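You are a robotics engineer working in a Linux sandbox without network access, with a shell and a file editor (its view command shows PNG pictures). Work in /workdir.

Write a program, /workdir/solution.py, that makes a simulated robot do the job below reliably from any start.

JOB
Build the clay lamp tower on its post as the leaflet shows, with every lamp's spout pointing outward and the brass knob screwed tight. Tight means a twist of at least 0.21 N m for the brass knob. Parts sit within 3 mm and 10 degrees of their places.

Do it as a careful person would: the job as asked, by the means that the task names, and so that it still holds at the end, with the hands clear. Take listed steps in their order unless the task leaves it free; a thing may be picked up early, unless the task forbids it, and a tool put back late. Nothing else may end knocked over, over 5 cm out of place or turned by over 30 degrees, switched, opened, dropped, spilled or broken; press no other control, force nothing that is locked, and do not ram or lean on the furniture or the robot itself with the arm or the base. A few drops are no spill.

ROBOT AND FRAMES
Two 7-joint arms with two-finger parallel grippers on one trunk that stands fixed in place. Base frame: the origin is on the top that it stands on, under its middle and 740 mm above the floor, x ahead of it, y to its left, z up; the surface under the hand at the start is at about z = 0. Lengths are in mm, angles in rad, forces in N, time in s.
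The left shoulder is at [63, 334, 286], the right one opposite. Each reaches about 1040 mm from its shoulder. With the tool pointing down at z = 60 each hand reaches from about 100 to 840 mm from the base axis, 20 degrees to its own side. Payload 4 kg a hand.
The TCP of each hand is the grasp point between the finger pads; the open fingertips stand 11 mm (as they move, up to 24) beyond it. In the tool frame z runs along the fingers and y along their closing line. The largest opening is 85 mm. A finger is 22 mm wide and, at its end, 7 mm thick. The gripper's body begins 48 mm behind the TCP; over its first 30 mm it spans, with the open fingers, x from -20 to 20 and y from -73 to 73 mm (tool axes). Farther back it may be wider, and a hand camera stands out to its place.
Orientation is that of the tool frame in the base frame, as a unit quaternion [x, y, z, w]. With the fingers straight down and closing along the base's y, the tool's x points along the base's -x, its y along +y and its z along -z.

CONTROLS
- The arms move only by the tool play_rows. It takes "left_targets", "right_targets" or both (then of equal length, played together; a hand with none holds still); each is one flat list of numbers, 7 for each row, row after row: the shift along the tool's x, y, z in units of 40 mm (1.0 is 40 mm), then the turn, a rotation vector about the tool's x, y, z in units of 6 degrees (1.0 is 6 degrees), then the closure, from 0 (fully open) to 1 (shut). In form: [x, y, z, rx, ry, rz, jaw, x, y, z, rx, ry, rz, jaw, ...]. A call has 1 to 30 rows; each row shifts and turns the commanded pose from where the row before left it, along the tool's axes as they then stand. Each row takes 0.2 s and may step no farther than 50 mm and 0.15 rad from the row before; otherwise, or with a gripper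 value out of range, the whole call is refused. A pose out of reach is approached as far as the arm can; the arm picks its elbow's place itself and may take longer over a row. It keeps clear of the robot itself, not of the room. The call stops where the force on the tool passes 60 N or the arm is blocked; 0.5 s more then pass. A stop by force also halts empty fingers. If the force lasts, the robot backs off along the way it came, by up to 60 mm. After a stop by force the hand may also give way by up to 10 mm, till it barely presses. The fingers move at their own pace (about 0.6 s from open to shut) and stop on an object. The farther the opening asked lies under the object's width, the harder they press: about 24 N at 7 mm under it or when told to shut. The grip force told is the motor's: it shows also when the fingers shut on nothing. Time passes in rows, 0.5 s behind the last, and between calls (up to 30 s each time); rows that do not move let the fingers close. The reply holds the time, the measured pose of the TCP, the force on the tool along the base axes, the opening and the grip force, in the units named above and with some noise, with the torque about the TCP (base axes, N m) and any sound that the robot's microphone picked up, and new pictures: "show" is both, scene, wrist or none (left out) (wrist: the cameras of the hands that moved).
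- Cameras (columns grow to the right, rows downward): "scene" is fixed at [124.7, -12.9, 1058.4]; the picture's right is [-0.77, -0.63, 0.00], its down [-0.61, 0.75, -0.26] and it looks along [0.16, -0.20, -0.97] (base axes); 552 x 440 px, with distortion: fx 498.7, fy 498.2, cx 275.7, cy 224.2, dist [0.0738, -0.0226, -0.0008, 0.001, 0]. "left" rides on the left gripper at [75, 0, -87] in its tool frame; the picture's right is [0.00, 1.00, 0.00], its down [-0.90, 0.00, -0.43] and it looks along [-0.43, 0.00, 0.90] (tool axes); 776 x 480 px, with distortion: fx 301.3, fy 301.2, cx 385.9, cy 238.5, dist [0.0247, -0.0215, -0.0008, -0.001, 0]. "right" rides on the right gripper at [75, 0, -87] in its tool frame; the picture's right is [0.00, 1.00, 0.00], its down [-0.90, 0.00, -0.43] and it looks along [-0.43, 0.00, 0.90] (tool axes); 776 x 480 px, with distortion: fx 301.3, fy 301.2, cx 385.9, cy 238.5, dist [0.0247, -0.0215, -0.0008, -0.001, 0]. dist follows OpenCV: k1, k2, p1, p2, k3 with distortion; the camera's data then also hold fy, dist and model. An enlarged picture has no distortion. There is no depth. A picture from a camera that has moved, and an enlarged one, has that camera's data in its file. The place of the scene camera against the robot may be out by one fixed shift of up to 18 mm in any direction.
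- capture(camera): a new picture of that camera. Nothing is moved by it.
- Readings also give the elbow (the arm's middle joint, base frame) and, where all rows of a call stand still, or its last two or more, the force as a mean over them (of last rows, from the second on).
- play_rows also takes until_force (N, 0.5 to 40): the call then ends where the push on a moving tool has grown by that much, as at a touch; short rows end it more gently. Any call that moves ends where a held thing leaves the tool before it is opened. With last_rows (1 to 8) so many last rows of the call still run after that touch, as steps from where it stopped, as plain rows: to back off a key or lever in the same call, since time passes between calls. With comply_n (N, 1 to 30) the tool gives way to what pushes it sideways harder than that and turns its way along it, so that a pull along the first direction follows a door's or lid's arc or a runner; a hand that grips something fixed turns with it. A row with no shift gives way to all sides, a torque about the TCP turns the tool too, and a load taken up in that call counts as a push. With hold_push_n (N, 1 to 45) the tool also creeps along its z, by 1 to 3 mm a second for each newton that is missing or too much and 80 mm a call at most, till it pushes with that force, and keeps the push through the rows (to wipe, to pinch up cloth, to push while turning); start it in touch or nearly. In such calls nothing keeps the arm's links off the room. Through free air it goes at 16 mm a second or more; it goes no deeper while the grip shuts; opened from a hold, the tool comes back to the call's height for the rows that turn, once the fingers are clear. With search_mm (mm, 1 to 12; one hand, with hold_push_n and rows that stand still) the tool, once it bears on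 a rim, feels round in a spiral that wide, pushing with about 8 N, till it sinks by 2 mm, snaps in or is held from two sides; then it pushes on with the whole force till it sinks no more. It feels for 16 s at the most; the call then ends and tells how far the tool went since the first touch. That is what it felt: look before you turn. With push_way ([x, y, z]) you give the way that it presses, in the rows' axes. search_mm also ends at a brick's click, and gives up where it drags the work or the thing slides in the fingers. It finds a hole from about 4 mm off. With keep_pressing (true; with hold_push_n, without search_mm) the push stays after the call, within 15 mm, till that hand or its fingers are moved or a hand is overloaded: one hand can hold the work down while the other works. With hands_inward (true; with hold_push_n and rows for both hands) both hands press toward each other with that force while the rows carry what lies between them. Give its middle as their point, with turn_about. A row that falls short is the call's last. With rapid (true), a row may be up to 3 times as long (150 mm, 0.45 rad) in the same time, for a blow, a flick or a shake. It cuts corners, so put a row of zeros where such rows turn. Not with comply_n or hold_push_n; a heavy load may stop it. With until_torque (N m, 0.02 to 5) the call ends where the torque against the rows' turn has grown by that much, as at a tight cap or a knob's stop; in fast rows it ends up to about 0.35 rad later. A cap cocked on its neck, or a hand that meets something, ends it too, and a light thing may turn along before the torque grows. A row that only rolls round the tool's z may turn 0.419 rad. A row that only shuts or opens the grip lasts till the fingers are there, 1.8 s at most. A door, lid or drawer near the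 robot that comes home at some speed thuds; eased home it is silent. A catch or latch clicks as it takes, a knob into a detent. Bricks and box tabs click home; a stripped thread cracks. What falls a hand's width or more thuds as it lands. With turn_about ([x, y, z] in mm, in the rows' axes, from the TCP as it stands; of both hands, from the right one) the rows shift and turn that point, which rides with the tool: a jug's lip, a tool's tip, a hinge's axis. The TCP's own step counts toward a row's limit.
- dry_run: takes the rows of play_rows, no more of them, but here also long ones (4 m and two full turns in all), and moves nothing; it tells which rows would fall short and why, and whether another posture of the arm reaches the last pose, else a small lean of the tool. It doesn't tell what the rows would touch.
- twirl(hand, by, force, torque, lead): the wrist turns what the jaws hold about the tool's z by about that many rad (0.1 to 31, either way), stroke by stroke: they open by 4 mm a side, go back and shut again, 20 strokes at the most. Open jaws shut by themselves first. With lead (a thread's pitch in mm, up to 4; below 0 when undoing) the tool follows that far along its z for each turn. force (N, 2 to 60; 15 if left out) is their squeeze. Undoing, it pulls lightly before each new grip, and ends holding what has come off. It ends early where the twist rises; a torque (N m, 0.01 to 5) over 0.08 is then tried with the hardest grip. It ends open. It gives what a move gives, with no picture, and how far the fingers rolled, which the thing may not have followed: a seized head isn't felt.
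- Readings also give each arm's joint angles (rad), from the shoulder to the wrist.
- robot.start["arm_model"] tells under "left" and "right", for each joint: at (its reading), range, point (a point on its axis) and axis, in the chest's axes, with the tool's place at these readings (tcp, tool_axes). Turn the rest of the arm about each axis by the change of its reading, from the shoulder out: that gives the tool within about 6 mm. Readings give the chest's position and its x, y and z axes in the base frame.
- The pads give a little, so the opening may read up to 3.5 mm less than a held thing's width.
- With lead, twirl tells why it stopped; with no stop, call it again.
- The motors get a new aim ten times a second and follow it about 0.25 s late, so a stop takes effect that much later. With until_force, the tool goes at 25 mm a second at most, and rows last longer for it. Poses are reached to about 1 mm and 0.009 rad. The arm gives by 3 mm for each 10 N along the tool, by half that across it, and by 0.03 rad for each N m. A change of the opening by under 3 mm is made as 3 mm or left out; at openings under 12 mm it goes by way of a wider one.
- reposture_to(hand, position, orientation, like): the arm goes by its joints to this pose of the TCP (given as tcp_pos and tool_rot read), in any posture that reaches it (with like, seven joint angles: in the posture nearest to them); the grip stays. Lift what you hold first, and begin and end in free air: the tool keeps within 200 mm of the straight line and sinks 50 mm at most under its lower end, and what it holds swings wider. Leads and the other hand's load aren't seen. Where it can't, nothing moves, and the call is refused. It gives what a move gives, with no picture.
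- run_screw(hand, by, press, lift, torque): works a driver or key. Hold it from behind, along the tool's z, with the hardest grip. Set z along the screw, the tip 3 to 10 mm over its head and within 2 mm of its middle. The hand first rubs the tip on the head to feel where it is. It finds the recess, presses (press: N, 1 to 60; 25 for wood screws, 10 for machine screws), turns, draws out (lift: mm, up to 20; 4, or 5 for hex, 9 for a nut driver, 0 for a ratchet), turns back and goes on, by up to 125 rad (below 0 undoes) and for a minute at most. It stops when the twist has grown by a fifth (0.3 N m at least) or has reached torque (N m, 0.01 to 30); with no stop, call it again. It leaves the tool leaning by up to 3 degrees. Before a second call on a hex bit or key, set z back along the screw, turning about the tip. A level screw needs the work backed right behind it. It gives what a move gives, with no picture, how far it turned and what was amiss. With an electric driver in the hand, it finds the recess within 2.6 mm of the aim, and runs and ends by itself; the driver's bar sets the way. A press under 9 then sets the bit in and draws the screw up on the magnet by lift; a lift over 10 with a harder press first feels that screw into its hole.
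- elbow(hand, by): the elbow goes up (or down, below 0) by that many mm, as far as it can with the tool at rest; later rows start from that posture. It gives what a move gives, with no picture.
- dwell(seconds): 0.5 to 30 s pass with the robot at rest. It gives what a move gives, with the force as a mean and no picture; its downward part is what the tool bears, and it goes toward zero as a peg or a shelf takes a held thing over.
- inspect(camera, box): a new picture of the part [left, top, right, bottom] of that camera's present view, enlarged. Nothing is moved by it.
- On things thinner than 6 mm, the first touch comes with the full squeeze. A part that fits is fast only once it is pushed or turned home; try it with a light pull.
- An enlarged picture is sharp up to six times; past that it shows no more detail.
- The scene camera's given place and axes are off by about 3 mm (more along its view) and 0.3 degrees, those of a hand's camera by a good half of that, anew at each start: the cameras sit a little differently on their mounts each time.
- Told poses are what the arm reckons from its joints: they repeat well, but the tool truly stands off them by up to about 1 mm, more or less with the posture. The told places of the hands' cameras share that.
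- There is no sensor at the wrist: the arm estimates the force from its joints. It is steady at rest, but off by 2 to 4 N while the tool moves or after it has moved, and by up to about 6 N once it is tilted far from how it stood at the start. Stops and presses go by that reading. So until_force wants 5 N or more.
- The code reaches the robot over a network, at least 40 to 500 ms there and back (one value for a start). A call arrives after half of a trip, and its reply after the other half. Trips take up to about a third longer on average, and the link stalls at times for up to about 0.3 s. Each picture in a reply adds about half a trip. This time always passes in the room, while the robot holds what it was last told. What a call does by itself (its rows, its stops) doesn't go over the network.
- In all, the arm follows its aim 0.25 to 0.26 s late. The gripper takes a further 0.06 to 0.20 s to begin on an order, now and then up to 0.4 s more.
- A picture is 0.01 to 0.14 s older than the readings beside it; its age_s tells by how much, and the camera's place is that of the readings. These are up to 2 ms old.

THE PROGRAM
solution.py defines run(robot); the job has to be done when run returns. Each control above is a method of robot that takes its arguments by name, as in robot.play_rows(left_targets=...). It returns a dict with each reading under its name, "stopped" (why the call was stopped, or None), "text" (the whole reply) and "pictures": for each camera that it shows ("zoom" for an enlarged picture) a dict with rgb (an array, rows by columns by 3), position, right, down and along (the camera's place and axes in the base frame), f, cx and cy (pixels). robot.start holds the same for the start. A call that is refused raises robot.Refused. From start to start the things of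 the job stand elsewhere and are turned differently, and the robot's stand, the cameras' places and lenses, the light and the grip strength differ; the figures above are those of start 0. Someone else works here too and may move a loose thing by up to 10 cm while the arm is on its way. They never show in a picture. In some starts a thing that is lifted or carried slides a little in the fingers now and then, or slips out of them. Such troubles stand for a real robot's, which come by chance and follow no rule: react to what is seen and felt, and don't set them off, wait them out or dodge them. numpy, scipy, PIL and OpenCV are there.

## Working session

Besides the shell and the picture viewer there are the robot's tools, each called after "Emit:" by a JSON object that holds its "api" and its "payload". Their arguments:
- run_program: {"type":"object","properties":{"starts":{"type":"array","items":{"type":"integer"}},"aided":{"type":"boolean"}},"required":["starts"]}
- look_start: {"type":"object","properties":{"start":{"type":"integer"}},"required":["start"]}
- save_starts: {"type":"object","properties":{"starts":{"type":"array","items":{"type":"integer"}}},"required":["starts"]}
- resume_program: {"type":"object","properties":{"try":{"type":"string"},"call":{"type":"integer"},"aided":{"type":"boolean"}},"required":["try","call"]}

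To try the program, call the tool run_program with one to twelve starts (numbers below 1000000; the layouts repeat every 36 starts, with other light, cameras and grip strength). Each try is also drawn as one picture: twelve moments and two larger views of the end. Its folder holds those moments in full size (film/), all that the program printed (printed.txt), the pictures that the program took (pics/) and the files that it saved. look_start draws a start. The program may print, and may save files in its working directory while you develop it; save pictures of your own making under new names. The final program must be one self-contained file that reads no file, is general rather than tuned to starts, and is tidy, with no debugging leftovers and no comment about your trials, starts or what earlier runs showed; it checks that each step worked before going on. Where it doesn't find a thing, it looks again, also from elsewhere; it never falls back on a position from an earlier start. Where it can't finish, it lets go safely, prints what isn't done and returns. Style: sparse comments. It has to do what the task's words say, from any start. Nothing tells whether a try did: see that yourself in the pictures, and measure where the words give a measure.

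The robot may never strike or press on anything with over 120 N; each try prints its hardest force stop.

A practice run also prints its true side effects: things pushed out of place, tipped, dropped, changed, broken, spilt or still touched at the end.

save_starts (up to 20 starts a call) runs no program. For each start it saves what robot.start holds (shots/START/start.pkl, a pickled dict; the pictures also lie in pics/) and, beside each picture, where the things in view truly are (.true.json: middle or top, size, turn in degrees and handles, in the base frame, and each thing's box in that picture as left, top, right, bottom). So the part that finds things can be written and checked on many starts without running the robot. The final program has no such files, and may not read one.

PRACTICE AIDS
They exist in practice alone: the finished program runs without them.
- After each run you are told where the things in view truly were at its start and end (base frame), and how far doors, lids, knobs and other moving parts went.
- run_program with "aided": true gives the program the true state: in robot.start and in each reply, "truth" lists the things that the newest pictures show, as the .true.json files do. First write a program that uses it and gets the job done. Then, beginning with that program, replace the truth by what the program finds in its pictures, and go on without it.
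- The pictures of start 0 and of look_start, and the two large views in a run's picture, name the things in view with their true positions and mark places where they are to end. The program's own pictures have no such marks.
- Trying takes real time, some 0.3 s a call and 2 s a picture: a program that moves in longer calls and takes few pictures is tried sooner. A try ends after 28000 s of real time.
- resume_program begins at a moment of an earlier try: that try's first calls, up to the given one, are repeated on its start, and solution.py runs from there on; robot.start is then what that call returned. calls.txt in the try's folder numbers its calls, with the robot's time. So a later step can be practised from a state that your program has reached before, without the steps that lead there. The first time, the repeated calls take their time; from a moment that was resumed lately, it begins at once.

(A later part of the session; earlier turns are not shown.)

View /workdir/my/a.png

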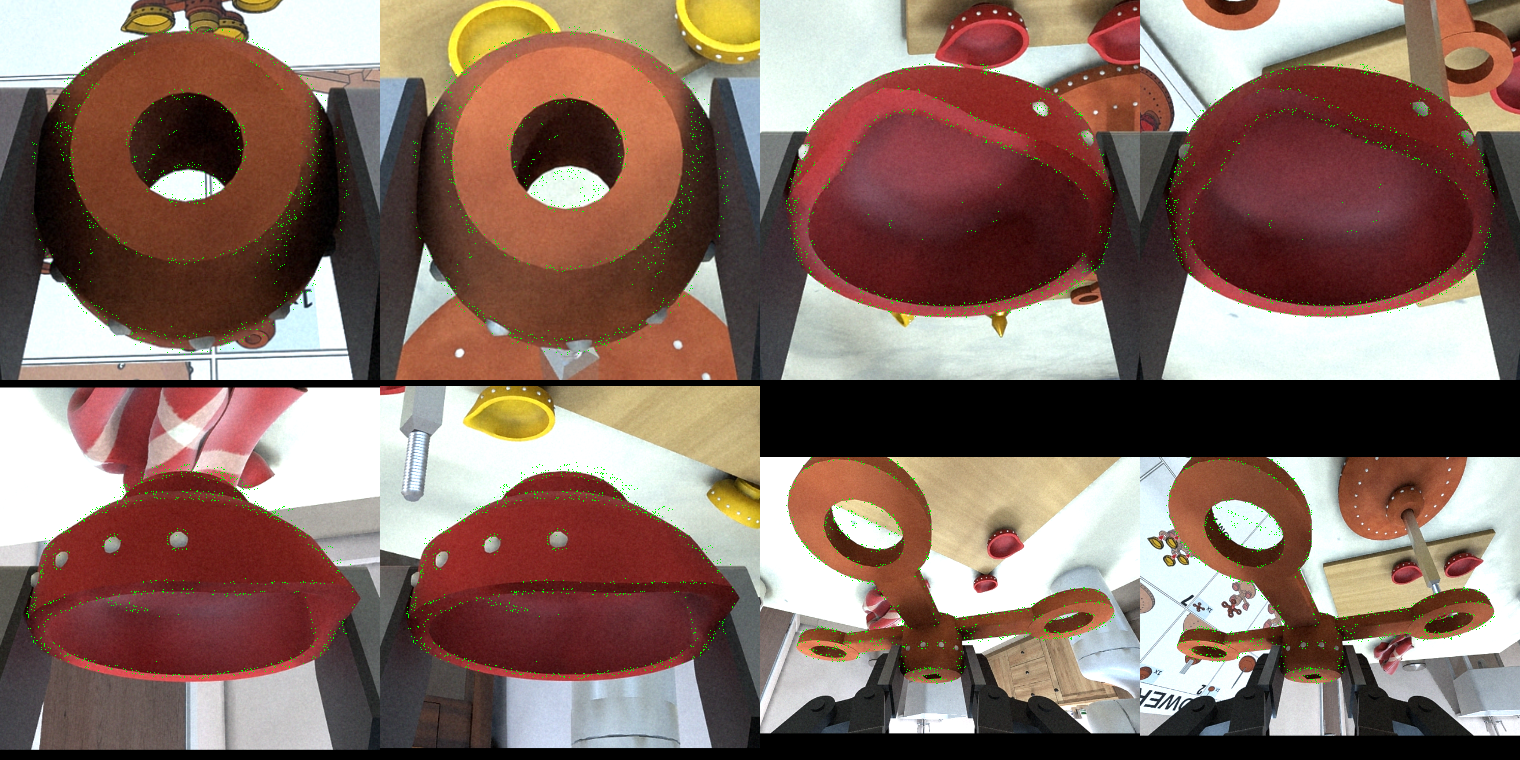

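Emit:
{"api": "run_program", "payload": {"starts": [0,3,35,5,14,22], "aided": true}}

```text
start 0: the program ran to its end; ended at 1302 s after 833 calls; force stops 0; side effects: none; picture: runs/011_start0/film.png
truly, at the start (base frame, mm): lamp tower foot middle [398.0, -190.0, 97.0], turned -90.0 degrees; short bead middle [454.0, -75.0, 26.0], turned -5.0 degrees; wide tier middle [433.0, 95.0, 28.0], turned -45.0 degrees; red oil lamp middle [232.0, -76.0, 13.0], turned -97.0 degrees; red oil lamp middle [284.0, 41.0, 25.0], turned -110.0 degrees; red oil lamp middle [288.0, 120.0, 25.0], turned -60.0 degrees; red oil lamp middle [379.0, -44.0, 25.0], turned -100.0 degrees; tall bead middle [561.0, -485.0, 20.0], turned -93.0 degrees; narrow tier middle [433.0, -475.0, 28.0], turned -90.0 degrees; yellow oil lamp middle [234.0, -374.0, 15.0], turned -50.0 degrees; yellow oil lamp middle [379.0, -323.0, 25.0], turned 70.0 degrees; yellow oil lamp middle [469.0, -316.0, 25.0], turned -26.0 degrees; yellow oil lamp middle [272.0, -529.0, 25.0], turned -112.0 degrees; brass knob middle [367.0, -565.0, 27.0], turned 115.0 degrees; leaflet middle [675.0, -164.0, 133.0], turned -90.0 degrees; narrow tier board middle [388.0, -440.0, 6.0], turned -90.0 degrees
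truly, at the end (base frame, mm): lamp tower foot middle [398.0, -189.0, 97.0], turned -90.0 degrees; short bead middle [398.0, -188.0, 54.0], turned -46.0 degrees; wide tier middle [398.0, -189.0, 84.0], turned -92.0 degrees; red oil lamp middle [319.0, -187.0, 81.0], turned -91.0 degrees; red oil lamp middle [478.0, -191.0, 81.0], turned 88.0 degrees; red oil lamp middle [400.0, -109.0, 81.0], turned 180.0 degrees; red oil lamp middle [397.0, -269.0, 81.0], turned -1.0 degrees; tall bead middle [399.0, -189.0, 123.0], turned 11.0 degrees; narrow tier middle [398.0, -189.0, 162.0], turned -2.0 degrees; yellow oil lamp middle [356.0, -145.0, 159.0], turned -135.0 degrees; yellow oil lamp middle [442.0, -148.0, 159.0], turned 133.0 degrees; yellow oil lamp middle [440.0, -234.0, 159.0], turned 44.0 degrees; yellow oil lamp middle [353.0, -232.0, 159.0], turned -47.0 degrees; brass knob middle [398.0, -189.0, 199.0], turned -130.0 degrees; wide tier board middle [388.0, 60.0, 6.0], turned -90.0 degrees; narrow tier board middle [388.0, -440.0, 6.0], turned -90.0 degrees
Trouble: the tower is not where it was
Trouble: there is no way to take the yellow lamp

start 3: the program ran to its end; ended at 1067 s after 806 calls; force stops 0; side effects: none; picture: runs/011_start3/film.png
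truly, at the start (base frame, mm): lamp tower foot middle [386.0, -172.0, 97.0], turned -91.0 degrees; short bead middle [480.0, -43.0, 26.0], turned -91.0 degrees; wide tier middle [427.0, 98.0, 28.0], turned -46.0 degrees; red oil lamp middle [282.0, -37.0, 25.0], turned -76.0 degrees; red oil lamp middle [278.0, 46.0, 25.0], turned -111.0 degrees; red oil lamp middle [282.0, 124.0, 25.0], turned -61.0 degrees; red oil lamp middle [372.0, -41.0, 25.0], turned -101.0 degrees; tall bead middle [508.0, -357.0, 35.0], turned -87.0 degrees; narrow tier middle [433.0, -475.0, 28.0], turned -90.0 degrees; yellow oil lamp middle [290.0, -310.0, 25.0], turned 11.0 degrees; yellow oil lamp middle [269.0, -405.0, 25.0], turned -69.0 degrees; yellow oil lamp middle [288.0, -504.0, 25.0], turned -60.0 degrees; yellow oil lamp middle [377.0, -313.0, 25.0], turned 124.0 degrees; brass knob middle [343.0, -555.0, 33.0], turned 90.0 degrees; narrow tier board middle [388.0, -440.0, 6.0], turned -90.0 degrees; leaflet middle [682.0, -252.0, 133.0], turned -90.0 degrees
truly, at the end (base frame, mm): lamp tower foot middle [385.0, -171.0, 97.0], turned -91.0 degrees; short bead middle [385.0, -171.0, 54.0], turned -35.0 degrees; wide tier middle [385.0, -171.0, 84.0], turned -92.0 degrees; red oil lamp middle [305.0, -169.0, 81.0], turned -92.0 degrees; red oil lamp middle [388.0, -92.0, 81.0], turned 179.0 degrees; red oil lamp middle [465.0, -174.0, 81.0], turned 88.0 degrees; red oil lamp middle [382.0, -251.0, 81.0], turned -1.0 degrees; tall bead middle [385.0, -171.0, 123.0], turned -51.0 degrees; narrow tier middle [385.0, -171.0, 162.0], turned -2.0 degrees; yellow oil lamp middle [426.0, -215.0, 159.0], turned 44.0 degrees; yellow oil lamp middle [341.0, -211.0, 159.0],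 turned -47.0 degrees; yellow oil lamp middle [344.0, -126.0, 159.0], turned -137.0 degrees; yellow oil lamp middle [430.0, -129.0, 159.0], turned 132.0 degrees; brass knob middle [385.0, -171.0, 199.0], turned -180.0 degrees; narrow tier board middle [388.0, -440.0, 6.0], turned -90.0 degrees; cloth middle [376.0, 402.0, 26.0], its own corners [[372.0, 403.0, 1.0], [333.0, 495.0, 10.0], [325.0, 353.0, 16.0], [320.0, 299.0, 1.0]], 20% lying open
Trouble: the tower is not where it was
Trouble: there is no way to take the brass knob
Trouble: there is no way to take the brass knob

start 35: the program crashed; ended at 632 s after 510 calls; force stops 0; side effects: none; picture: runs/011_start35/film.png
truly, at the start (base frame, mm): lamp tower foot middle [405.0, 12.0, 97.0], turned -90.0 degrees; short bead middle [552.0, 97.0, 20.0], turned 48.0 degrees; wide tier middle [433.0, 295.0, 28.0], turned -45.0 degrees; red oil lamp middle [289.0, 159.0, 25.0], turned -75.0 degrees; red oil lamp middle [241.0, 415.0, 13.0], turned -164.0 degrees; red oil lamp middle [288.0, 320.0, 25.0], turned -60.0 degrees; red oil lamp middle [379.0, 156.0, 25.0], turned -100.0 degrees; tall bead middle [493.0, -106.0, 35.0], turned 102.0 degrees; narrow tier middle [473.0, -307.0, 28.0], turned -160.0 degrees; yellow oil lamp middle [250.0, -100.0, 25.0], turned -140.0 degrees; yellow oil lamp middle [340.0, -271.0, 25.0], turned 65.0 degrees; yellow oil lamp middle [236.0, -315.0, 16.0], turned -51.0 degrees; yellow oil lamp middle [346.0, -132.0, 25.0], turned -177.0 degrees; brass knob middle [343.0, -355.0, 33.0], turned 90.0 degrees; narrow tier board middle [388.0, -240.0, 6.0], turned -90.0 degrees; wide tier board middle [388.0, 260.0, 6.0], turned -90.0 degrees
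truly, at the end (base frame, mm): lamp tower foot middle [405.0, 12.0, 97.0], turned -90.0 degrees; short bead middle [405.0, 13.0, 54.0], turned 96.0 degrees; wide tier middle [405.0, 11.0, 84.0], turned -91.0 degrees; red oil lamp middle [325.0, 13.0, 82.0], turned -91.0 degrees; red oil lamp middle [406.0, 91.0, 82.0], turned -180.0 degrees; red oil lamp middle [484.0, 10.0, 82.0], turned 90.0 degrees; red oil lamp middle [404.0, -69.0, 82.0], turned 0.0 degrees; tall bead middle [497.0, -75.0, 20.0], turned 135.0 degrees; narrow tier middle [473.0, -307.0, 28.0], turned -160.0 degrees; yellow oil lamp middle [250.0, -100.0, 25.0], turned -140.0 degrees; yellow oil lamp middle [340.0, -271.0, 25.0], turned 65.0 degrees; yellow oil lamp middle [236.0, -315.0, 16.0], turned -51.0 degrees; yellow oil lamp middle [346.0, -132.0, 25.0], turned -177.0 degrees; brass knob middle [343.0, -355.0, 33.0], turned 90.0 degrees; narrow tier board middle [388.0, -240.0, 6.0], turned -90.0 degrees; wide tier board middle [388.0, 260.0, 6.0], turned -90.0 degrees
Trouble: the left arm did not get where it was sent
Trouble: the right arm did not get where it was sent
Trouble: there is no way to take the tall bead
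Trouble: there is no way to take the tall bead
Trouble: there is no way to take the tall bead
Traceback (most recent call last):
  File "solution.py", line 1417, in run
    job.build()
    ~~~~~~~~~^^
  File "solution.py", line 1408, in build
    self.insist(self.add, kind)
    ~~~~~~~~~~~^^^^^^^^^^^^^^^^
  File "solution.py", line 1402, in insist
    raise failure
  File "solution.py", line 1397, in insist
    return step(*arguments)
  File "solution.py", line 1359, in add
    arm = self.fetch(thing)
  File "solution.py", line 1242, in fetch
    kind, (cost, arm, grip, path) = thing.kind, self.choose(thing)
                                                ~~~~~~~~~~~^^^^^^^
  File "solution.py", line 1239, in choose
    raise Trouble(f"there is no way to take the {thing.kind.name}")
<run_path>.Trouble: there is no way to take the tall bead

start 5: the program crashed; ended at 37 s after 32 calls; force stops 0; side effects: none; picture: runs/011_start5/film.png
truly, at the start (base frame, mm): lamp tower foot middle [324.0, 197.0, 97.0], turned -177.0 degrees; short bead middle [388.0, 355.0, 26.0], turned -90.0 degrees; wide tier middle [333.0, 495.0, 28.0], turned -45.0 degrees; red oil lamp middle [189.0, 359.0, 25.0], turned -75.0 degrees; red oil lamp middle [184.0, 441.0, 25.0], turned -110.0 degrees; red oil lamp middle [147.0, 569.0, 25.0], turned -121.0 degrees; red oil lamp middle [279.0, 356.0, 25.0], turned -100.0 degrees; tall bead middle [199.0, -19.0, 35.0], turned 99.0 degrees; narrow tier middle [406.0, -117.0, 28.0], turned -89.0 degrees; yellow oil lamp middle [211.0, 62.0, 25.0], turned 0.0 degrees; yellow oil lamp middle [396.0, -9.0, 25.0], turned -106.0 degrees; yellow oil lamp middle [180.0, -111.0, 25.0], turned 166.0 degrees; yellow oil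 lamp middle [284.0, -101.0, 25.0], turned 142.0 degrees; brass knob middle [140.0, -198.0, 15.0], turned -92.0 degrees; narrow tier board middle [288.0, -40.0, 6.0], turned -90.0 degrees; leaflet middle [558.0, 210.0, 133.0], turned -90.0 degrees
truly, at the end (base frame, mm): lamp tower foot middle [324.0, 197.0, 97.0], turned -177.0 degrees; short bead middle [388.0, 355.0, 26.0], turned -90.0 degrees; wide tier middle [333.0, 495.0, 28.0], turned -45.0 degrees; red oil lamp middle [189.0, 359.0, 25.0], turned -75.0 degrees; red oil lamp middle [184.0, 441.0, 25.0], turned -110.0 degrees; red oil lamp middle [147.0, 569.0, 25.0], turned -121.0 degrees; red oil lamp middle [279.0, 356.0, 25.0], turned -100.0 degrees; tall bead middle [199.0, -19.0, 35.0], turned 99.0 degrees; narrow tier middle [406.0, -117.0, 28.0], turned -89.0 degrees; yellow oil lamp middle [211.0, 62.0, 25.0], turned 0.0 degrees; yellow oil lamp middle [396.0, -9.0, 25.0], turned -106.0 degrees; yellow oil lamp middle [180.0, -111.0, 25.0], turned 166.0 degrees; yellow oil lamp middle [284.0, -101.0, 25.0], turned 142.0 degrees; brass knob middle [140.0, -198.0, 15.0], turned -92.0 degrees; narrow tier board middle [288.0, -40.0, 6.0], turned -90.0 degrees; wide tier board middle [288.0, 460.0, 6.0], turned -90.0 degrees
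Trouble: the right arm did not get where it was sent
Trouble: the right arm did not get where it was sent
Trouble: the right arm did not get where it was sent
Trouble: the right arm did not get where it was sent
Trouble: the right arm did not get where it was sent
Traceback (most recent call last):
  File "solution.py", line 1417, in run
    job.build()
    ~~~~~~~~~^^
  File "solution.py", line 1406, in build
    self.insist(self.survey)
    ~~~~~~~~~~~^^^^^^^^^^^^^
  File "solution.py", line 1402, in insist
    raise failure
  File "solution.py", line 1396, in insist
    self.survey((-40, 0, 40)[attempt % 3])
    ~~~~~~~~~~~^^^^^^^^^^^^^^^^^^^^^^^^^^^
  File "solution.py", line 1033, in survey
    self.park(arm)
    ~~~~~~~~~^^^^^
  File "solution.py", line 1012, in park
    self.cross(arm, self.post_at(arm, -80, 390))
    ~~~~~~~~~~^^^^^^^^^^^^^^^^^^^^^^^^^^^^^^^^^^
  File "solution.py", line 1004, in cross
    return arm.go(path)
           ~~~~~~^^^^^^
  File "solution.py", line 604, in go
    raise Trouble(f"the {self.hand} arm did not get where it was sent")
<run_path>.Trouble: the right arm did not get where it was sent

start 14: the program ran to its end; ended at 1180 s after 817 calls; force stops 0; side effects: none; picture: runs/011_start14/film.png
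truly, at the start (base frame, mm): lamp tower foot middle [442.0, -237.0, 97.0], turned -86.0 degrees; short bead middle [488.0, -95.0, 26.0], turned -90.0 degrees; wide tier middle [433.0, 45.0, 28.0], turned -45.0 degrees; red oil lamp middle [289.0, -91.0, 25.0], turned -75.0 degrees; red oil lamp middle [284.0, -9.0, 25.0], turned -110.0 degrees; red oil lamp middle [256.0, 117.0, 25.0], turned 174.0 degrees; red oil lamp middle [379.0, -94.0, 25.0], turned -100.0 degrees; tall bead middle [499.0, -428.0, 35.0], turned -132.0 degrees; narrow tier middle [412.0, -530.0, 28.0], turned 172.0 degrees; yellow oil lamp middle [293.0, -387.0, 25.0], turned -78.0 degrees; yellow oil lamp middle [283.0, -464.0, 25.0], turned -113.0 degrees; yellow oil lamp middle [281.0, -550.0, 25.0], turned -63.0 degrees; yellow oil lamp middle [417.0, -390.0, 25.0], turned 24.0 degrees; brass knob middle [444.0, -637.0, 27.0], turned -159.0 degrees; narrow tier board middle [386.0, -492.0, 6.0], turned -93.0 degrees; leaflet middle [661.0, -344.0, 133.0], turned -91.0 degrees
truly, at the end (base frame, mm): lamp tower foot middle [442.0, -237.0, 97.0], turned -86.0 degrees; short bead middle [442.0, -237.0, 54.0], turned -142.0 degrees; wide tier middle [443.0, -237.0, 84.0], turned -87.0 degrees; red oil lamp middle [363.0, -241.0, 81.0], turned -87.0 degrees; red oil lamp middle [448.0, -317.0, 81.0], turned 2.0 degrees; red oil lamp middle [439.0, -156.0, 81.0], turned -179.0 degrees; red oil lamp middle [523.0, -232.0, 81.0], turned 93.0 degrees; tall bead middle [442.0, -236.0, 123.0], turned -95.0 degrees; narrow tier middle [443.0, -236.0, 162.0], turned -175.0 degrees; yellow oil lamp middle [396.0, -196.0, 159.0], turned -131.0 degrees; yellow oil lamp middle [490.0, -276.0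, 159.0], turned 49.0 degrees; yellow oil lamp middle [403.0, -282.0, 159.0], turned -41.0 degrees; yellow oil lamp middle [483.0, -190.0, 159.0], turned 138.0 degrees; brass knob middle [442.0, -237.0, 199.0], turned -97.0 degrees; narrow tier board middle [386.0, -492.0, 6.0], turned -93.0 degrees; wide tier board middle [388.0, 10.0, 6.0], turned -90.0 degrees
Trouble: the narrow tier has been moved

start 22: the program crashed; ended at 411 s after 371 calls; force stops 0; side effects: none; picture: runs/011_start22/film.png
truly, at the start (base frame, mm): lamp tower foot middle [398.0, 110.0, 97.0], turned -90.0 degrees; short bead middle [518.0, 205.0, 19.0], turned -129.0 degrees; wide tier middle [441.0, 462.0, 28.0], turned -90.0 degrees; red oil lamp middle [300.0, 252.0, 25.0], turned -169.0 degrees; red oil lamp middle [284.0, 341.0, 25.0], turned -110.0 degrees; red oil lamp middle [235.0, 473.0, 16.0], turned -172.0 degrees; red oil lamp middle [415.0, 265.0, 25.0], turned -140.0 degrees; tall bead middle [374.0, -196.0, 35.0], turned -26.0 degrees; narrow tier middle [500.0, -199.0, 28.0], turned -168.0 degrees; yellow oil lamp middle [255.0, -14.0, 25.0], turned 49.0 degrees; yellow oil lamp middle [284.0, -119.0, 25.0], turned -110.0 degrees; yellow oil lamp middle [470.0, -29.0, 25.0], turned -57.0 degrees; yellow oil lamp middle [379.0, -34.0, 25.0], turned -100.0 degrees; brass knob middle [388.0, -265.0, 27.0], turned 113.0 degrees; wide tier board middle [388.0, 360.0, 6.0], turned -90.0 degrees; narrow tier board middle [388.0, -140.0, 6.0], turned -90.0 degrees
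truly, at the end (base frame, mm): lamp tower foot middle [399.0, 108.0, 97.0], turned -90.0 degrees; short bead middle [399.0, 108.0, 54.0], turned 167.0 degrees; wide tier middle [399.0, 108.0, 84.0], turned -179.0 degrees; red oil lamp middle [300.0, 252.0, 25.0], turned -169.0 degrees; red oil lamp middle [284.0, 341.0, 25.0], turned -110.0 degrees; red oil lamp middle [235.0, 473.0, 16.0], turned -172.0 degrees; red oil lamp middle [415.0, 265.0, 25.0], turned -140.0 degrees; tall bead middle [374.0, -196.0, 35.0], turned -26.0 degrees; narrow tier middle [500.0, -199.0, 28.0], turned -168.0 degrees; yellow oil lamp middle [255.0, -14.0, 25.0], turned 49.0 degrees; yellow oil lamp middle [284.0, -119.0, 25.0], turned -110.0 degrees; yellow oil lamp middle [470.0, -29.0, 25.0], turned -57.0 degrees; yellow oil lamp middle [379.0, -34.0, 25.0], turned -100.0 degrees; brass knob middle [385.0, -267.0, 27.0], turned -145.0 degrees; narrow tier board middle [388.0, -140.0, 6.0], turned -90.0 degrees; wide tier board middle [388.0, 360.0, 6.0], turned -90.0 degrees
Trouble: there is no way to take the red lamp
Trouble: there is no way to take the red lamp
Trouble: there is no way to take the red lamp
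Trouble: the right arm did not get where it was sent
Trouble: the right arm did not get where it was sent
Traceback (most recent call last):
  File "solution.py", line 1417, in run
    job.build()
    ~~~~~~~~~^^
  File "solution.py", line 1408, in build
    self.insist(self.add, kind)
    ~~~~~~~~~~~^^^^^^^^^^^^^^^^
  File "solution.py", line 1402, in insist
    raise failure
  File "solution.py", line 1396, in insist
    self.survey((-40, 0, 40)[attempt % 3])
    ~~~~~~~~~~~^^^^^^^^^^^^^^^^^^^^^^^^^^^
  File "solution.py", line 1033, in survey
    self.park(arm)
    ~~~~~~~~~^^^^^
  File "solution.py", line 1012, in park
    self.cross(arm, self.post_at(arm, -80, 390))
    ~~~~~~~~~~^^^^^^^^^^^^^^^^^^^^^^^^^^^^^^^^^^
  File "solution.py", line 1004, in cross
    return arm.go(path)
           ~~~~~~^^^^^^
  File "solution.py", line 604, in go
    raise Trouble(f"the {self.hand} arm did not get where it was sent")
<run_path>.Trouble: the right arm did not get where it was sent
```

```bash
cd /workdir; sed -n '3p;8p' /tmp/mon.log | cut -c1-400; for s in 0 3 14 22 35 5; do echo "== $s"; grep -B3 -E "TROUBLE" runs/011_start$s/log.txt | grep -v -E "^--| look " | cut -c1-175 | head -24; done; grep -h -E "twirl|tight|searched" runs/011_start*/log.txt | cut -c1-220; grep -h "DONE brass" runs/011_start*/log.txt
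```

```text
== 0
  165    tower d[0.9 5.5 0. ] r-1.3 foot m0.54 n15 err [ 1.7  4.7 -2.1] tilt 0/0 dyaw 0.0 #121
  165 TROUBLE the tower is not where it was
  936    via a rest 0.8726646259971648 [ 464.  -512.    20.6]
  936    via a rest 0.8726646259971648 [ 174.  -412.     8.6]
  936    via a rest 0.8726646259971648 [ 604.  -464.     8.6]
  936 TROUBLE there is no way to take the yellow lamp
== 3
  140    tower d[0.5 1.1 0. ] r0.0 foot m0.18 n15 err [-1.3  0.  -1.8] tilt 0/0 dyaw 0.0 #119
  140 TROUBLE the tower is not where it was
  741    via a rest 1.5707963267948966 [ 314. -506.   27.]
  741    via a rest 1.5707963267948966 [ 446. -506.   27.]
  741    via a rest 1.5707963267948966 [ 190. -394.   15.]
  741 TROUBLE there is no way to take the brass knob
  779    via a rest 1.5707963267948966 [ 314. -506.   27.]
  779    via a rest 1.5707963267948966 [ 446. -506.   27.]
  779    via a rest 1.5707963267948966 [ 192. -394.   15.]
  779 TROUBLE there is no way to take the brass knob
== 14
  606 plan narrow tier right cost 0.7 tilt 0 lean 0 az -90 z 38 | world slant 0 toward -7
  612    confirm d[-0.5  0.   0. ] r[0. 0. 0.] narrow tier m0.24 n101 err [ 0.8  0.5 -0. ] tilt 0/0 dyaw 0.5 #486
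  617    confirm d[-3.6  3.2  0.1] r[ 0.  0. -1.] narrow tier m2.90 n74 err [  1.3 -59.3  -0.1] tilt 0/0 dyaw -3.5 #489
  617 TROUBLE the narrow tier has been moved
== 22
  294    via a rest 0.8726646259971648 [174.  330.    8.6]
  294    via a rest 0.8726646259971648 [238.  148.    8.6]
  294    via a rest 0.8726646259971648 [174.  460.    8.6]
  294 TROUBLE there is no way to take the red lamp
  334    via a rest 0.8726646259971648 [174.  330.    8.6]
  334    via a rest 0.8726646259971648 [236.  146.    8.6]
  334    via a rest 0.8726646259971648 [174.  460.    8.6]
  334 TROUBLE there is no way to take the red lamp
  380    via a rest 0.8726646259971648 [174.  330.    8.6]
  380    via a rest 0.8726646259971648 [234.  144.    8.6]
  380    via a rest 0.8726646259971648 [174.  460.    8.6]
  380 TROUBLE there is no way to take the red lamp
  408    stopped: the arm was blocked (upper arm on something outside); the co [ 281.9 -235.4  323.9] [1.1 1.  0.7] 85.3
  408 TROUBLE the right arm did not get where it was sent
  411    stopped: the arm was blocked (upper arm on something outside); the co [ 309.  -264.1  325.1] [ 1.4 -1.4  0.5] 85.3
  411 TROUBLE the right arm did not get where it was sent
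== 35
  407    confirm d[-0.1 -0.  -0. ] r[ 0. -0. -0.] tall bead m0.19 n15 err [-0.1 -0.8 -0. ] tilt 0/0 dyaw 0.0 #324
  409    gripped 40.0 33.8 [ 0.4 -0.1 -0. ] [-1.9  0.3  0. ]
  411    stopped: the held thing left the tool; the commanded pose is now the  [ 491.1 -104.    81.8] [-0.6 -0.4 -2.1] 29.2
  411 TROUBLE the left arm did not get where it was sent
  472    confirm d[0.3 0.8 0.3] r[-0. -0.  0.] tall bead m0.17 n18 err [-0.9  1.  -0. ] tilt 0/0 dyaw 0.0 #375
  474    gripped 39.6 34.1 [1.2 0.5 0.4] [ 0.9 -0.1 -1.9]
  477    stopped: the held thing left the tool; the commanded pose is now the  [ 494.1 -111.3  167.1] [-0.3 -0.6 -2.3] 32.4
  477 TROUBLE the right arm did not get where it was sent
  535    via a rest 0.7853981633974483 [ 186.  -208.     9.7]
  535    via a rest 0.7853981633974483 [ 380.  -440.     9.7]
  535    via a rest 0.7853981633974483 [242.  -16.    9.7]
  535 TROUBLE there is no way to take the tall bead
  586    via a rest 0.7853981633974483 [ 186.  -208.     9.7]
  586    via a rest 0.7853981633974483 [ 380.  -440.     9.7]
  586    via a rest 0.7853981633974483 [242.  -16.    9.7]
  586 TROUBLE there is no way to take the tall bead
  632    via a rest 0.7853981633974483 [ 186.  -208.     9.7]
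  632    via a rest 0.7853981633974483 [ 380.  -440.     9.7]
  632    via a rest 0.7853981633974483 [242.  -16.    9.7]
  632 TROUBLE there is no way to take the tall bead
== 5
   16 centre [324. 198.]
   23    stopped: the arm was blocked (upper arm on something outside); the co [ 265.4 -170.5  319.7] [-1.4  0.  -2. ] 85.2
   23 TROUBLE the right arm did not get where it was sent
   26    stopped: the arm was blocked (upper arm on something outside); the co [ 260.9 -174.9  317.4] [0.2 1.3 0.3] 85.2
   26 TROUBLE the right arm did not get where it was sent
   30    stopped: the arm was blocked (upper arm on something outside); the co [ 257.3 -177.9  313.5] [1.3 2.1 0.1] 85.2
   30 TROUBLE the right arm did not get where it was sent
   34    stopped: the arm was blocked (upper arm on something outside); the co [ 254.7 -180.6  311.8] [ 0.7  1.9 -0.2] 85.2
   34 TROUBLE the right arm did not get where it was sent
   37    stopped: the arm was blocked (upper arm on something outside); the co [ 252.3 -182.8  309.7] [ 0.5  1.3 -0.5] 85.2
   37 TROUBLE the right arm did not get where it was sent
  296    searched [-1.6 -4.4 48.5] [-0.7 -1.6 -0.1]
 1079    searched [-1.3  1.9 -0. ] [-1.3 -1.8  3.4]
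 1171    twirl None [-0.5  1.2 -2.2] 44.8 [ 0.1 -0.7 -0.8] [0.3 0.3 0.1] fingers rolled: 16.406; strokes: 6
 1234    twirl None [-1.   1.3 -4. ] 44.8 [ 1.7  0.  -0.3] [0.  0.5 0.1] fingers rolled: 12.566; strokes: 5
 1287    twirl the twist at the wrist rose to the torque asked for [-0.6  0.9 -4.9] 44.5 [ 0.  -0.4 -0.3] [0.2 0.1 0.1] fingers rolled: 8.744; strokes: 5; stopped: the twist at the wrist rose to the torque asked for
 1296    tight [ 398.5 -189.4  178.3] brass knob m0.98 n61 err [ 0.5 -0.4  0.3] tilt 0/0 dyaw 0.0 #830
  291    searched [-0.2 -1.3 22.5] [-4.9 -1.8 -0.6]
 1044    twirl None [-1.7  0.3 -0.9] 43.9 [0.7 0.8 0.8] [-0.1  0.1  0.3] fingers rolled: 15.359; strokes: 6
 1116    twirl None [-1.4 -1.1 -4.6] 43.9 [ 0.4  0.5 -0.1] [-0.1  0.   0.2] fingers rolled: 15.708; strokes: 6
 1165    twirl the twist at the wrist rose to the torque asked for [-1.6 -0.4 -6.2] 43.2 [0.3 0.  1.4] [-0.2  0.1  0.3] fingers rolled: 6.946; strokes: 5; stopped: the twist at the wrist rose to the torque asked for
 1173    tight [ 443.1 -237.2  178. ] brass knob m0.78 n68 err [ 1.1 -0.2 -0. ] tilt 0/0 dyaw 0.0 #814
  271    searched [-0.5  2.4 23. ] [ 0.9 -2.8 -0.3]
  852    searched [ 0.7 -2.1 -1.9] [ 3.   0.9 -1.4]
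  938    twirl None [ 1.6 -0.5 -1.3] 44.8 [ 1.1 -0.2 -1.6] [-0.2  0.1 -0. ] fingers rolled: 16.406; strokes: 6
 1000    twirl None [ 1.8 -0.6 -4.3] 44.8 [ 1.1 -1.1 -2. ] [0.  0.3 0.1] fingers rolled: 12.566; strokes: 5
 1054    twirl the twist at the wrist rose to the torque asked for [ 2.  -0.3 -5.5] 45.2 [ 0.4 -0.5 -1.6] [0.  0.1 0.3] fingers rolled: 8.762; strokes: 5; stopped: the twist at the wrist rose to the torque asked for
 1061    tight [ 385.  -170.7  177. ] brass knob m0.55 n73 err [ 0.   0.3 -1. ] tilt 0/0 dyaw 0.0 #803
 1086 DONE brass knob real 1249
  967 DONE brass knob real 1165
  857 DONE brass knob real 1041sed: can't read /tmp/mon.log: No such file or directory
```

```bash
cd /workdir && ls && wc -l src/* && cat build.sh && cat src/10_geom.py src/05_dev.py src/15_parts.py
```

```text
__pycache__
build.sh
dev
mont.py
my
pics
rect.py
runs
shots
solution.py
src
start0
tab.py
   78 src/05_dev.py
   78 src/10_geom.py
   87 src/15_parts.py
  154 src/20_arm.py
  246 src/30_vision.py
  155 src/35_table.py
  170 src/40_plan.py
  449 src/50_job.py
 1417 total
#!/bin/sh
cd /workdir
parts="src/15_parts.py src/30_vision.py src/20_arm.py src/35_table.py src/40_plan.py src/50_job.py"
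if [ "$1" = final ]; then cat src/10_geom.py $parts | grep -v '# dev$' > solution.py
else cat src/10_geom.py src/05_dev.py $parts $1 > solution.py; fi
python3 -m py_compile solution.py && wc -l solution.py
"""Builds the clay lamp tower: beads, tiers and lamps in the leaflet's order, then the brass knob."""
import cv2
import numpy as np
from scipy.spatial import ConvexHull
from scipy.spatial.transform import Rotation

rad = np.radians
UP = np.array([0.0, 0.0, 1.0])


class Trouble(Exception):
    """A step did not work."""


# ---------------------------------------------------------------- poses

def unit(v):
    return v / np.maximum(np.linalg.norm(v, axis=-1, keepdims=True), 1e-9)


def turn(vector):
    vector = np.asarray(vector, float)
    return Rotation.from_rotvec(vector.reshape(-1, 3)).as_matrix().reshape(vector.shape + (3,))


def turn_of(matrix):
    return Rotation.from_matrix(matrix.reshape(-1, 3, 3)).as_rotvec().reshape(matrix.shape[:-1])


def spin(angle):
    return turn(np.multiply.outer(angle, UP))


def pose(position=(0, 0, 0), axes=np.eye(3)):
    position = np.asarray(position, float)
    out = np.zeros(np.broadcast_shapes(position.shape[:-1], axes.shape[:-2]) + (4, 4))
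    out[..., :3, :3], out[..., :3, 3], out[..., 3, 3] = axes, position, 1
    return out


def apply(frame, points):
    return points @ np.swapaxes(frame[..., :3, :3], -1, -2) + frame[..., None, :3, 3]


def shifted(frame, by):
    out = np.array(frame)
    out[..., :3, 3] += by
    return out


def heading(frame):
    return np.arctan2(frame[..., 1, 0] - frame[..., 0, 1], frame[..., 0, 0] + frame[..., 1, 1])


def tilt(frame):
    return np.arccos(np.clip(frame[..., 2, 2], -1, 1))


def wrap(angle, period=2 * np.pi):
    return (angle + period / 2) % period - period / 2


def apart(a, b):
    return np.linalg.norm(a[..., :3, 3] - b[..., :3, 3], axis=-1)


def tool_axes(toward, lean=0.0):
    """Fingers down with the camera on the side `toward`; a positive lean points them that way."""
    return spin(toward) @ turn(np.multiply.outer(lean, [0, -1, 0])) @ np.diag([1.0, -1.0, -1.0])


def between(a, b, count):
    """`count` poses on the straight way from a (left out) to b."""
    share = np.linspace(0, 1, count + 1)[1:, None]
    a, b = a[..., None, :, :], b[..., None, :, :]
    vector = turn_of(np.swapaxes(a[..., :3, :3], -1, -2) @ b[..., :3, :3])
    return pose(a[..., :3, 3] + share * (b[..., :3, 3] - a[..., :3, 3]), a[..., :3, :3] @ turn(share * vector))

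import time, pickle, sys, os
_log = open("log.txt", "w", buffering=1)
_state = {"time": 0.0, "truth": {}, "n": 0, "t0": time.time()}
np.set_printoptions(precision=1, suppress=True, linewidth=200)
_names = {'foot': 'lamp tower foot', 'red lamp': 'red oil lamp', 'yellow lamp': 'yellow oil lamp'}
def note(*a):
    print("%5.0f" % _state["time"], *a, file=_log)
class _Watch:
    def __init__(s, robot): s._r, s.start, s.Refused = robot, robot.start, robot.Refused; s._see(robot.start)
    def _see(s, r):
        _state["time"] = r.get("time", _state["time"])
        if r.get("truth") and r.get("pictures"): _state["truth"] = r["truth"]; _state.setdefault("all", []).extend(r["truth"])
    def __getattr__(s, name):
        def call(**kw):
            r = getattr(s._r, name)(**kw); _state["n"] += 1; s._see(r); return r
        return call
def watch(robot): return _Watch(robot)
def _mid(kind, P):
    c = kind.middle[0] + ([4, 0, 0] if 'lamp' in kind.name else 0)
    if 'tier' in kind.name: c = np.array([0, 0, 16.0])
    if kind.name == 'foot': c = np.array([0, 0, 96.5])
    return P[:3, :3] @ c + P[:3, 3]
def _err(thing, truth):
    k, P = thing.kind, thing.pose
    c = [t for t in truth if t["name"] == _names.get(k.name, k.name)]
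    if not c: return "at %s tilt %.0f" % (thing.middle, np.degrees(tilt(P))), 0
    t = min(c[::-1], key=lambda t: np.linalg.norm(_mid(k, P) - t["centre"])); e = _mid(k, P) - t["centre"]
    yaw = np.degrees(np.arctan2(P[1, 0], P[0, 0])) + (90 if 'lamp' in k.name else 0)
    dy = wrap(yaw - t['yaw'], np.degrees(k.period)) if k.period and t['tilt'] < 10 else 0
    tt = min(t['tilt'], 180 - t['tilt']) if 'bead' in k.name else t['tilt']; mt = np.degrees(tilt(P))
    if 'bead' in k.name: mt = min(mt, 180 - mt)
    return "err %s tilt %.0f/%d dyaw %.1f" % (e, mt, tt, dy), np.linalg.norm(e) > 4.5 or abs(mt - tt) > 8 or abs(dy) > 6
def _overlay(v, thing, shown, size=300):
    gap, valid, rim, normal, scale = [a[0] for a in v.gaps(thing.kind, thing.pose[None], shown, 3)]
    px, _ = v.project(rim); c = (px.min(0) + px.max(0)) / 2; k = size / 2 / (np.ptp(px, axis=0).max() * 0.62)
    im = cv2.warpAffine(np.clip(v.rgb[:, :, ::-1], 0, 255).astype('u1'), np.array([[k, 0, size / 2 - k * c[0]], [0, k, size / 2 - k * c[1]]]), (size, size))
    e, _ = v.project(rim + normal * gap[:, None])
    for a, b, ok in zip((px - c) * k + size / 2, (e - c) * k + size / 2, valid):
        a, b = tuple(np.round(a).astype(int).tolist()), tuple(np.round(b).astype(int).tolist())
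        if ok: cv2.line(im, a, b, (255, 0, 0), 1)
        cv2.circle(im, a, 1, (0, 255, 0) if ok else (255, 0, 255), -1)
    return im
def check(job, what, thing, misfit, seen, views):
    tag = "%04d_%s_%s" % (_state["n"], what.split()[0], thing.kind.name.replace(" ", ""))
    note("  ", what, thing.kind.name, "m%.2f n%d" % (misfit, seen), _err(thing, _state["truth"])[0], "#%d" % _state["n"])
    cv2.imwrite("o_" + tag + ".jpg", np.hstack([_overlay(v, thing, s) for v, s in job.table.sights(thing, views)]))
def report(job, views):
    note("survey:", len(job.table.things), "things; offsets", *[a.camera.offset for a in job.arms], "real %.0f" % (time.time() - _state["t0"]))
    for th in job.table.things:
        s, bad = _err(th, _state.get("all", [])[-200:])
        if bad and th.kind is not POST: note("   off:", th.kind.name, th.middle, s)
    H = stamp(job.table.ground, job.table.pieces())
    cv2.imwrite("o_%04d_map.jpg" % _state["n"], cv2.applyColorMap((np.sqrt(np.minimum(H, 300) / 300) * 255).astype('u1'), cv2.COLORMAP_TURBO)[::-1, ::-1])
def change(a, b, axes):
    return (b[:3, 3] - a[:3, 3]) @ axes, np.degrees(turn_of(b[:3, :3] @ a[:3, :3].T)) @ axes
def describe(thing, grip):
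    T = thing.pose @ grip
    return "tilt %.0f lean %.0f az %.0f z %.0f | world slant %.0f toward %.0f" % (np.degrees(tilt(thing.pose)), np.degrees(np.arctan2(grip[2, 0], -grip[2, 2])), np.degrees(np.arctan2(grip[0, 1], -grip[1, 1])), grip[2, 3], np.degrees(np.arccos(min(1, -T[2, 2]))), np.degrees(np.arctan2(T[0, 1], -T[1, 1])))
def post_truth(job, view, square, clearness):
    t = [t for t in _state.get("all", []) if "foot" in t["name"]][-1:]
    note("   post", np.degrees(heading(square)), "clear %.2f" % clearness, (square - job.post.pose)[:2, 3], *[("err", square[:2, 3] - a["centre"][:2], wrap(np.degrees(heading(square)) - a["yaw"], 90)) for a in t])
    px = view.project(apply(square, np.array([[4.5, 4.5, 0], [4.5, -4.5, 0], [-4.5, -4.5, 0], [-4.5, 4.5, 0]])))[0]; c = px.mean(0); k = 150 / np.ptp(px, axis=0).max()
    im = cv2.warpAffine(np.clip(view.rgb[:, :, ::-1], 0, 255).astype('u1'), np.array([[k, 0, 150 - k * c[0]], [0, k, 150 - k * c[1]]]), (300, 300))
    for p in (px - c) * k + 150: cv2.circle(im, tuple(np.round(p).astype(int).tolist()), 2, (0, 255, 0), -1)
    cv2.imwrite("o_%04d_post.jpg" % _state["n"], im)
def _dump(**kw):
    with open("track.pkl", "ab") as f: pickle.dump(kw, f)
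def imprinted(arm, view, thing):
    _dump(n=_state["n"], what="imprint", kind=thing.kind.name, hand=arm.hand, pose=thing.pose, at=arm.at, white=arm.camera.white, offset=arm.camera.offset)
def followed(job, arm, view, frame, match):
    thing = arm.held; kind = thing.kind
    _dump(n=_state["n"], what="follow", pose=thing.pose, found=frame, at=arm.at, truth=[t for t in _state["truth"] if t["name"] == _names.get(kind.name, kind.name)])
    a, b = thing.pose @ arm.imprint.pivot, frame @ arm.imprint.pivot
    note("   follow %.2f n%d d%s r%s" % (match, len(arm.imprint.points), *change(a, b, a[:3, :3])), _err(Thing(kind, frame), _state["truth"])[0], "#%d" % _state["n"])
    px = view.project(apply(frame, arm.imprint.points))[0]; c = (px.min(0) + px.max(0)) / 2; k = 150 / (np.ptp(px, axis=0).max() * 0.62)
    im = cv2.warpAffine(np.clip(view.rgb[:, :, ::-1] * 1.3, 0, 255).astype('u1'), np.array([[k, 0, 150 - k * c[0]], [0, k, 150 - k * c[1]]]), (300, 300))
    for p in np.round((px - c) * k + 150).astype(int): im[p[1], p[0]] = (0, 255, 0)
    cv2.imwrite("o_%04d_follow_%s.jpg" % (_state["n"], kind.name.replace(" ", "")), im)


# ---------------------------------------------------------------- parts

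def ring_of(count):
    angle = np.arange(count) * 2 * np.pi / count
    return np.column_stack([np.cos(angle), np.sin(angle)])


def solid(*circles):
    """A convex piece: the hull of up to four level circles (z, radius[, x, y])."""
    circles = [(tuple(circle) + (0, 0))[:4] for circle in (circles * 4)[:4]]
    return np.concatenate([np.column_stack([np.reshape(r, (-1, 1)) * ring_of(36) + [x, y], np.full(36, z)]) for z, r, x, y in circles])


class Kind:
    """A kind of part. Its frame stands under its middle; a lamp's spout points along x."""

    def __init__(self, name, colour, pieces, width=0.0, band=(0, 0), period=0.0, rests=(0,)):
        self.name, self.colours, self.pieces = name, set(colour.split()), np.array(pieces)
        self.width, self.band, self.period, self.rests = width, band, period, rad(rests)
        self.height = self.pieces[..., 2].max()
        self.middle = np.array([[0, 0, self.height / 2]])
        self.flip = pose([0, 0, self.height], turn([np.pi, 0, 0])) if "bead" in name else None

    def plain(self, frame):
        """Of the poses that look alike, the one with the top up and, for a round part, y level."""
        if self.flip is not None and frame[2, 2] < 0:
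            frame = frame @ self.flip
        if not self.period and tilt(frame) > 0.02:
            frame = frame @ pose(axes=spin(np.arctan2(-frame[2, 1], -frame[2, 0])))
        return frame


class Thing:
    """A part on the table, in a hand or on the tower."""

    def __init__(self, kind, frame, parts=()):
        self.kind, self.pose, self.parts = kind, frame, [self, *parts]
        self.placed = False

    @property
    def pieces(self):
        return apply(self.pose, self.kind.pieces)

    @property
    def middle(self):
        return apply(self.pose, self.kind.middle)[0]


def joined(parts):
    """Parts that move together, as one thing in the frame of the first."""
    first, colours = parts[0], " ".join(colour for part in parts for colour in part.kind.colours)
    pieces = apply(np.linalg.inv(first.pose), np.concatenate([part.pieces for part in parts]))
    return Thing(Kind(first.kind.name, colours, pieces, period=first.kind.period), first.pose, parts)


def bead(name, height):
    piece = solid((0, 13.7), (8, 20), (height - 8, 20), (height, 13.7))
    return Kind(name, "clay", [piece], 40, (8, height - 8), rests=(0, 45, 90))


def tier(name, seats):
    hub = solid((0, 18), (29, 18), (32, 15))
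    rings = [solid((0, 20, *seat), (RING_TOP, 20, *seat)) for seat in seats]
    arms = [solid(*[(z, 8, *end) for z in (0, RING_TOP) for end in (seat, -seat)]) for seat in seats[:2]]
    kind = Kind(name, "clay", [hub] + rings + arms, 36, (11, 29), np.pi / 2)
    kind.seats = seats
    return kind


def lamp(name, colour):
    rim = np.interp(np.abs(wrap(np.arange(36), 36)), range(7), [31.8, 29.5, 26.5, 25.3, 24.6, 24.2, 24])
    pieces = [solid((7, 17), (14, 23), (25, rim)), solid((0, 9), (2.5, 11), (7, 11))]
    return Kind(name, colour, pieces, 48, (14, 25), 2 * np.pi, rests=(0, 50, 180))


RING_TOP, PEG, STUD_TIP, POST_TOP, BOARD = 9.0, 7.0, 193.0, 170.0, 12.0
POST = Kind("post", "clay", [solid((40, 6.4), (POST_TOP, 6.4), (STUD_TIP, 3))])
FOOT = Kind("foot", "clay", [solid((0, 72), (3, 75), (14, 75), (24, 57)), solid((24, 57), (40, 20))])
SHORT_BEAD, TALL_BEAD = bead("short bead", 28), bead("tall bead", 46)
WIDE_TIER, NARROW_TIER = tier("wide tier", 76 * ring_of(4)), tier("narrow tier", 57 * ring_of(8)[1::2])
RED_LAMP, YELLOW_LAMP = lamp("red lamp", "red"), lamp("yellow lamp", "gold")
KNOB = Kind("brass knob", "gold", [solid((0, 13), (2, 15), (15, 15), (21, 8)), solid((21, 8), (28, 9), (42, 0.8))],
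            30, (2, 15), rests=(0, 90, 115))
TIERS, LAMPS = (WIDE_TIER, NARROW_TIER), (RED_LAMP, YELLOW_LAMP)
STEPS = [SHORT_BEAD, WIDE_TIER] + [RED_LAMP] * 4 + [TALL_BEAD, NARROW_TIER] + [YELLOW_LAMP] * 4 + [KNOB]
```

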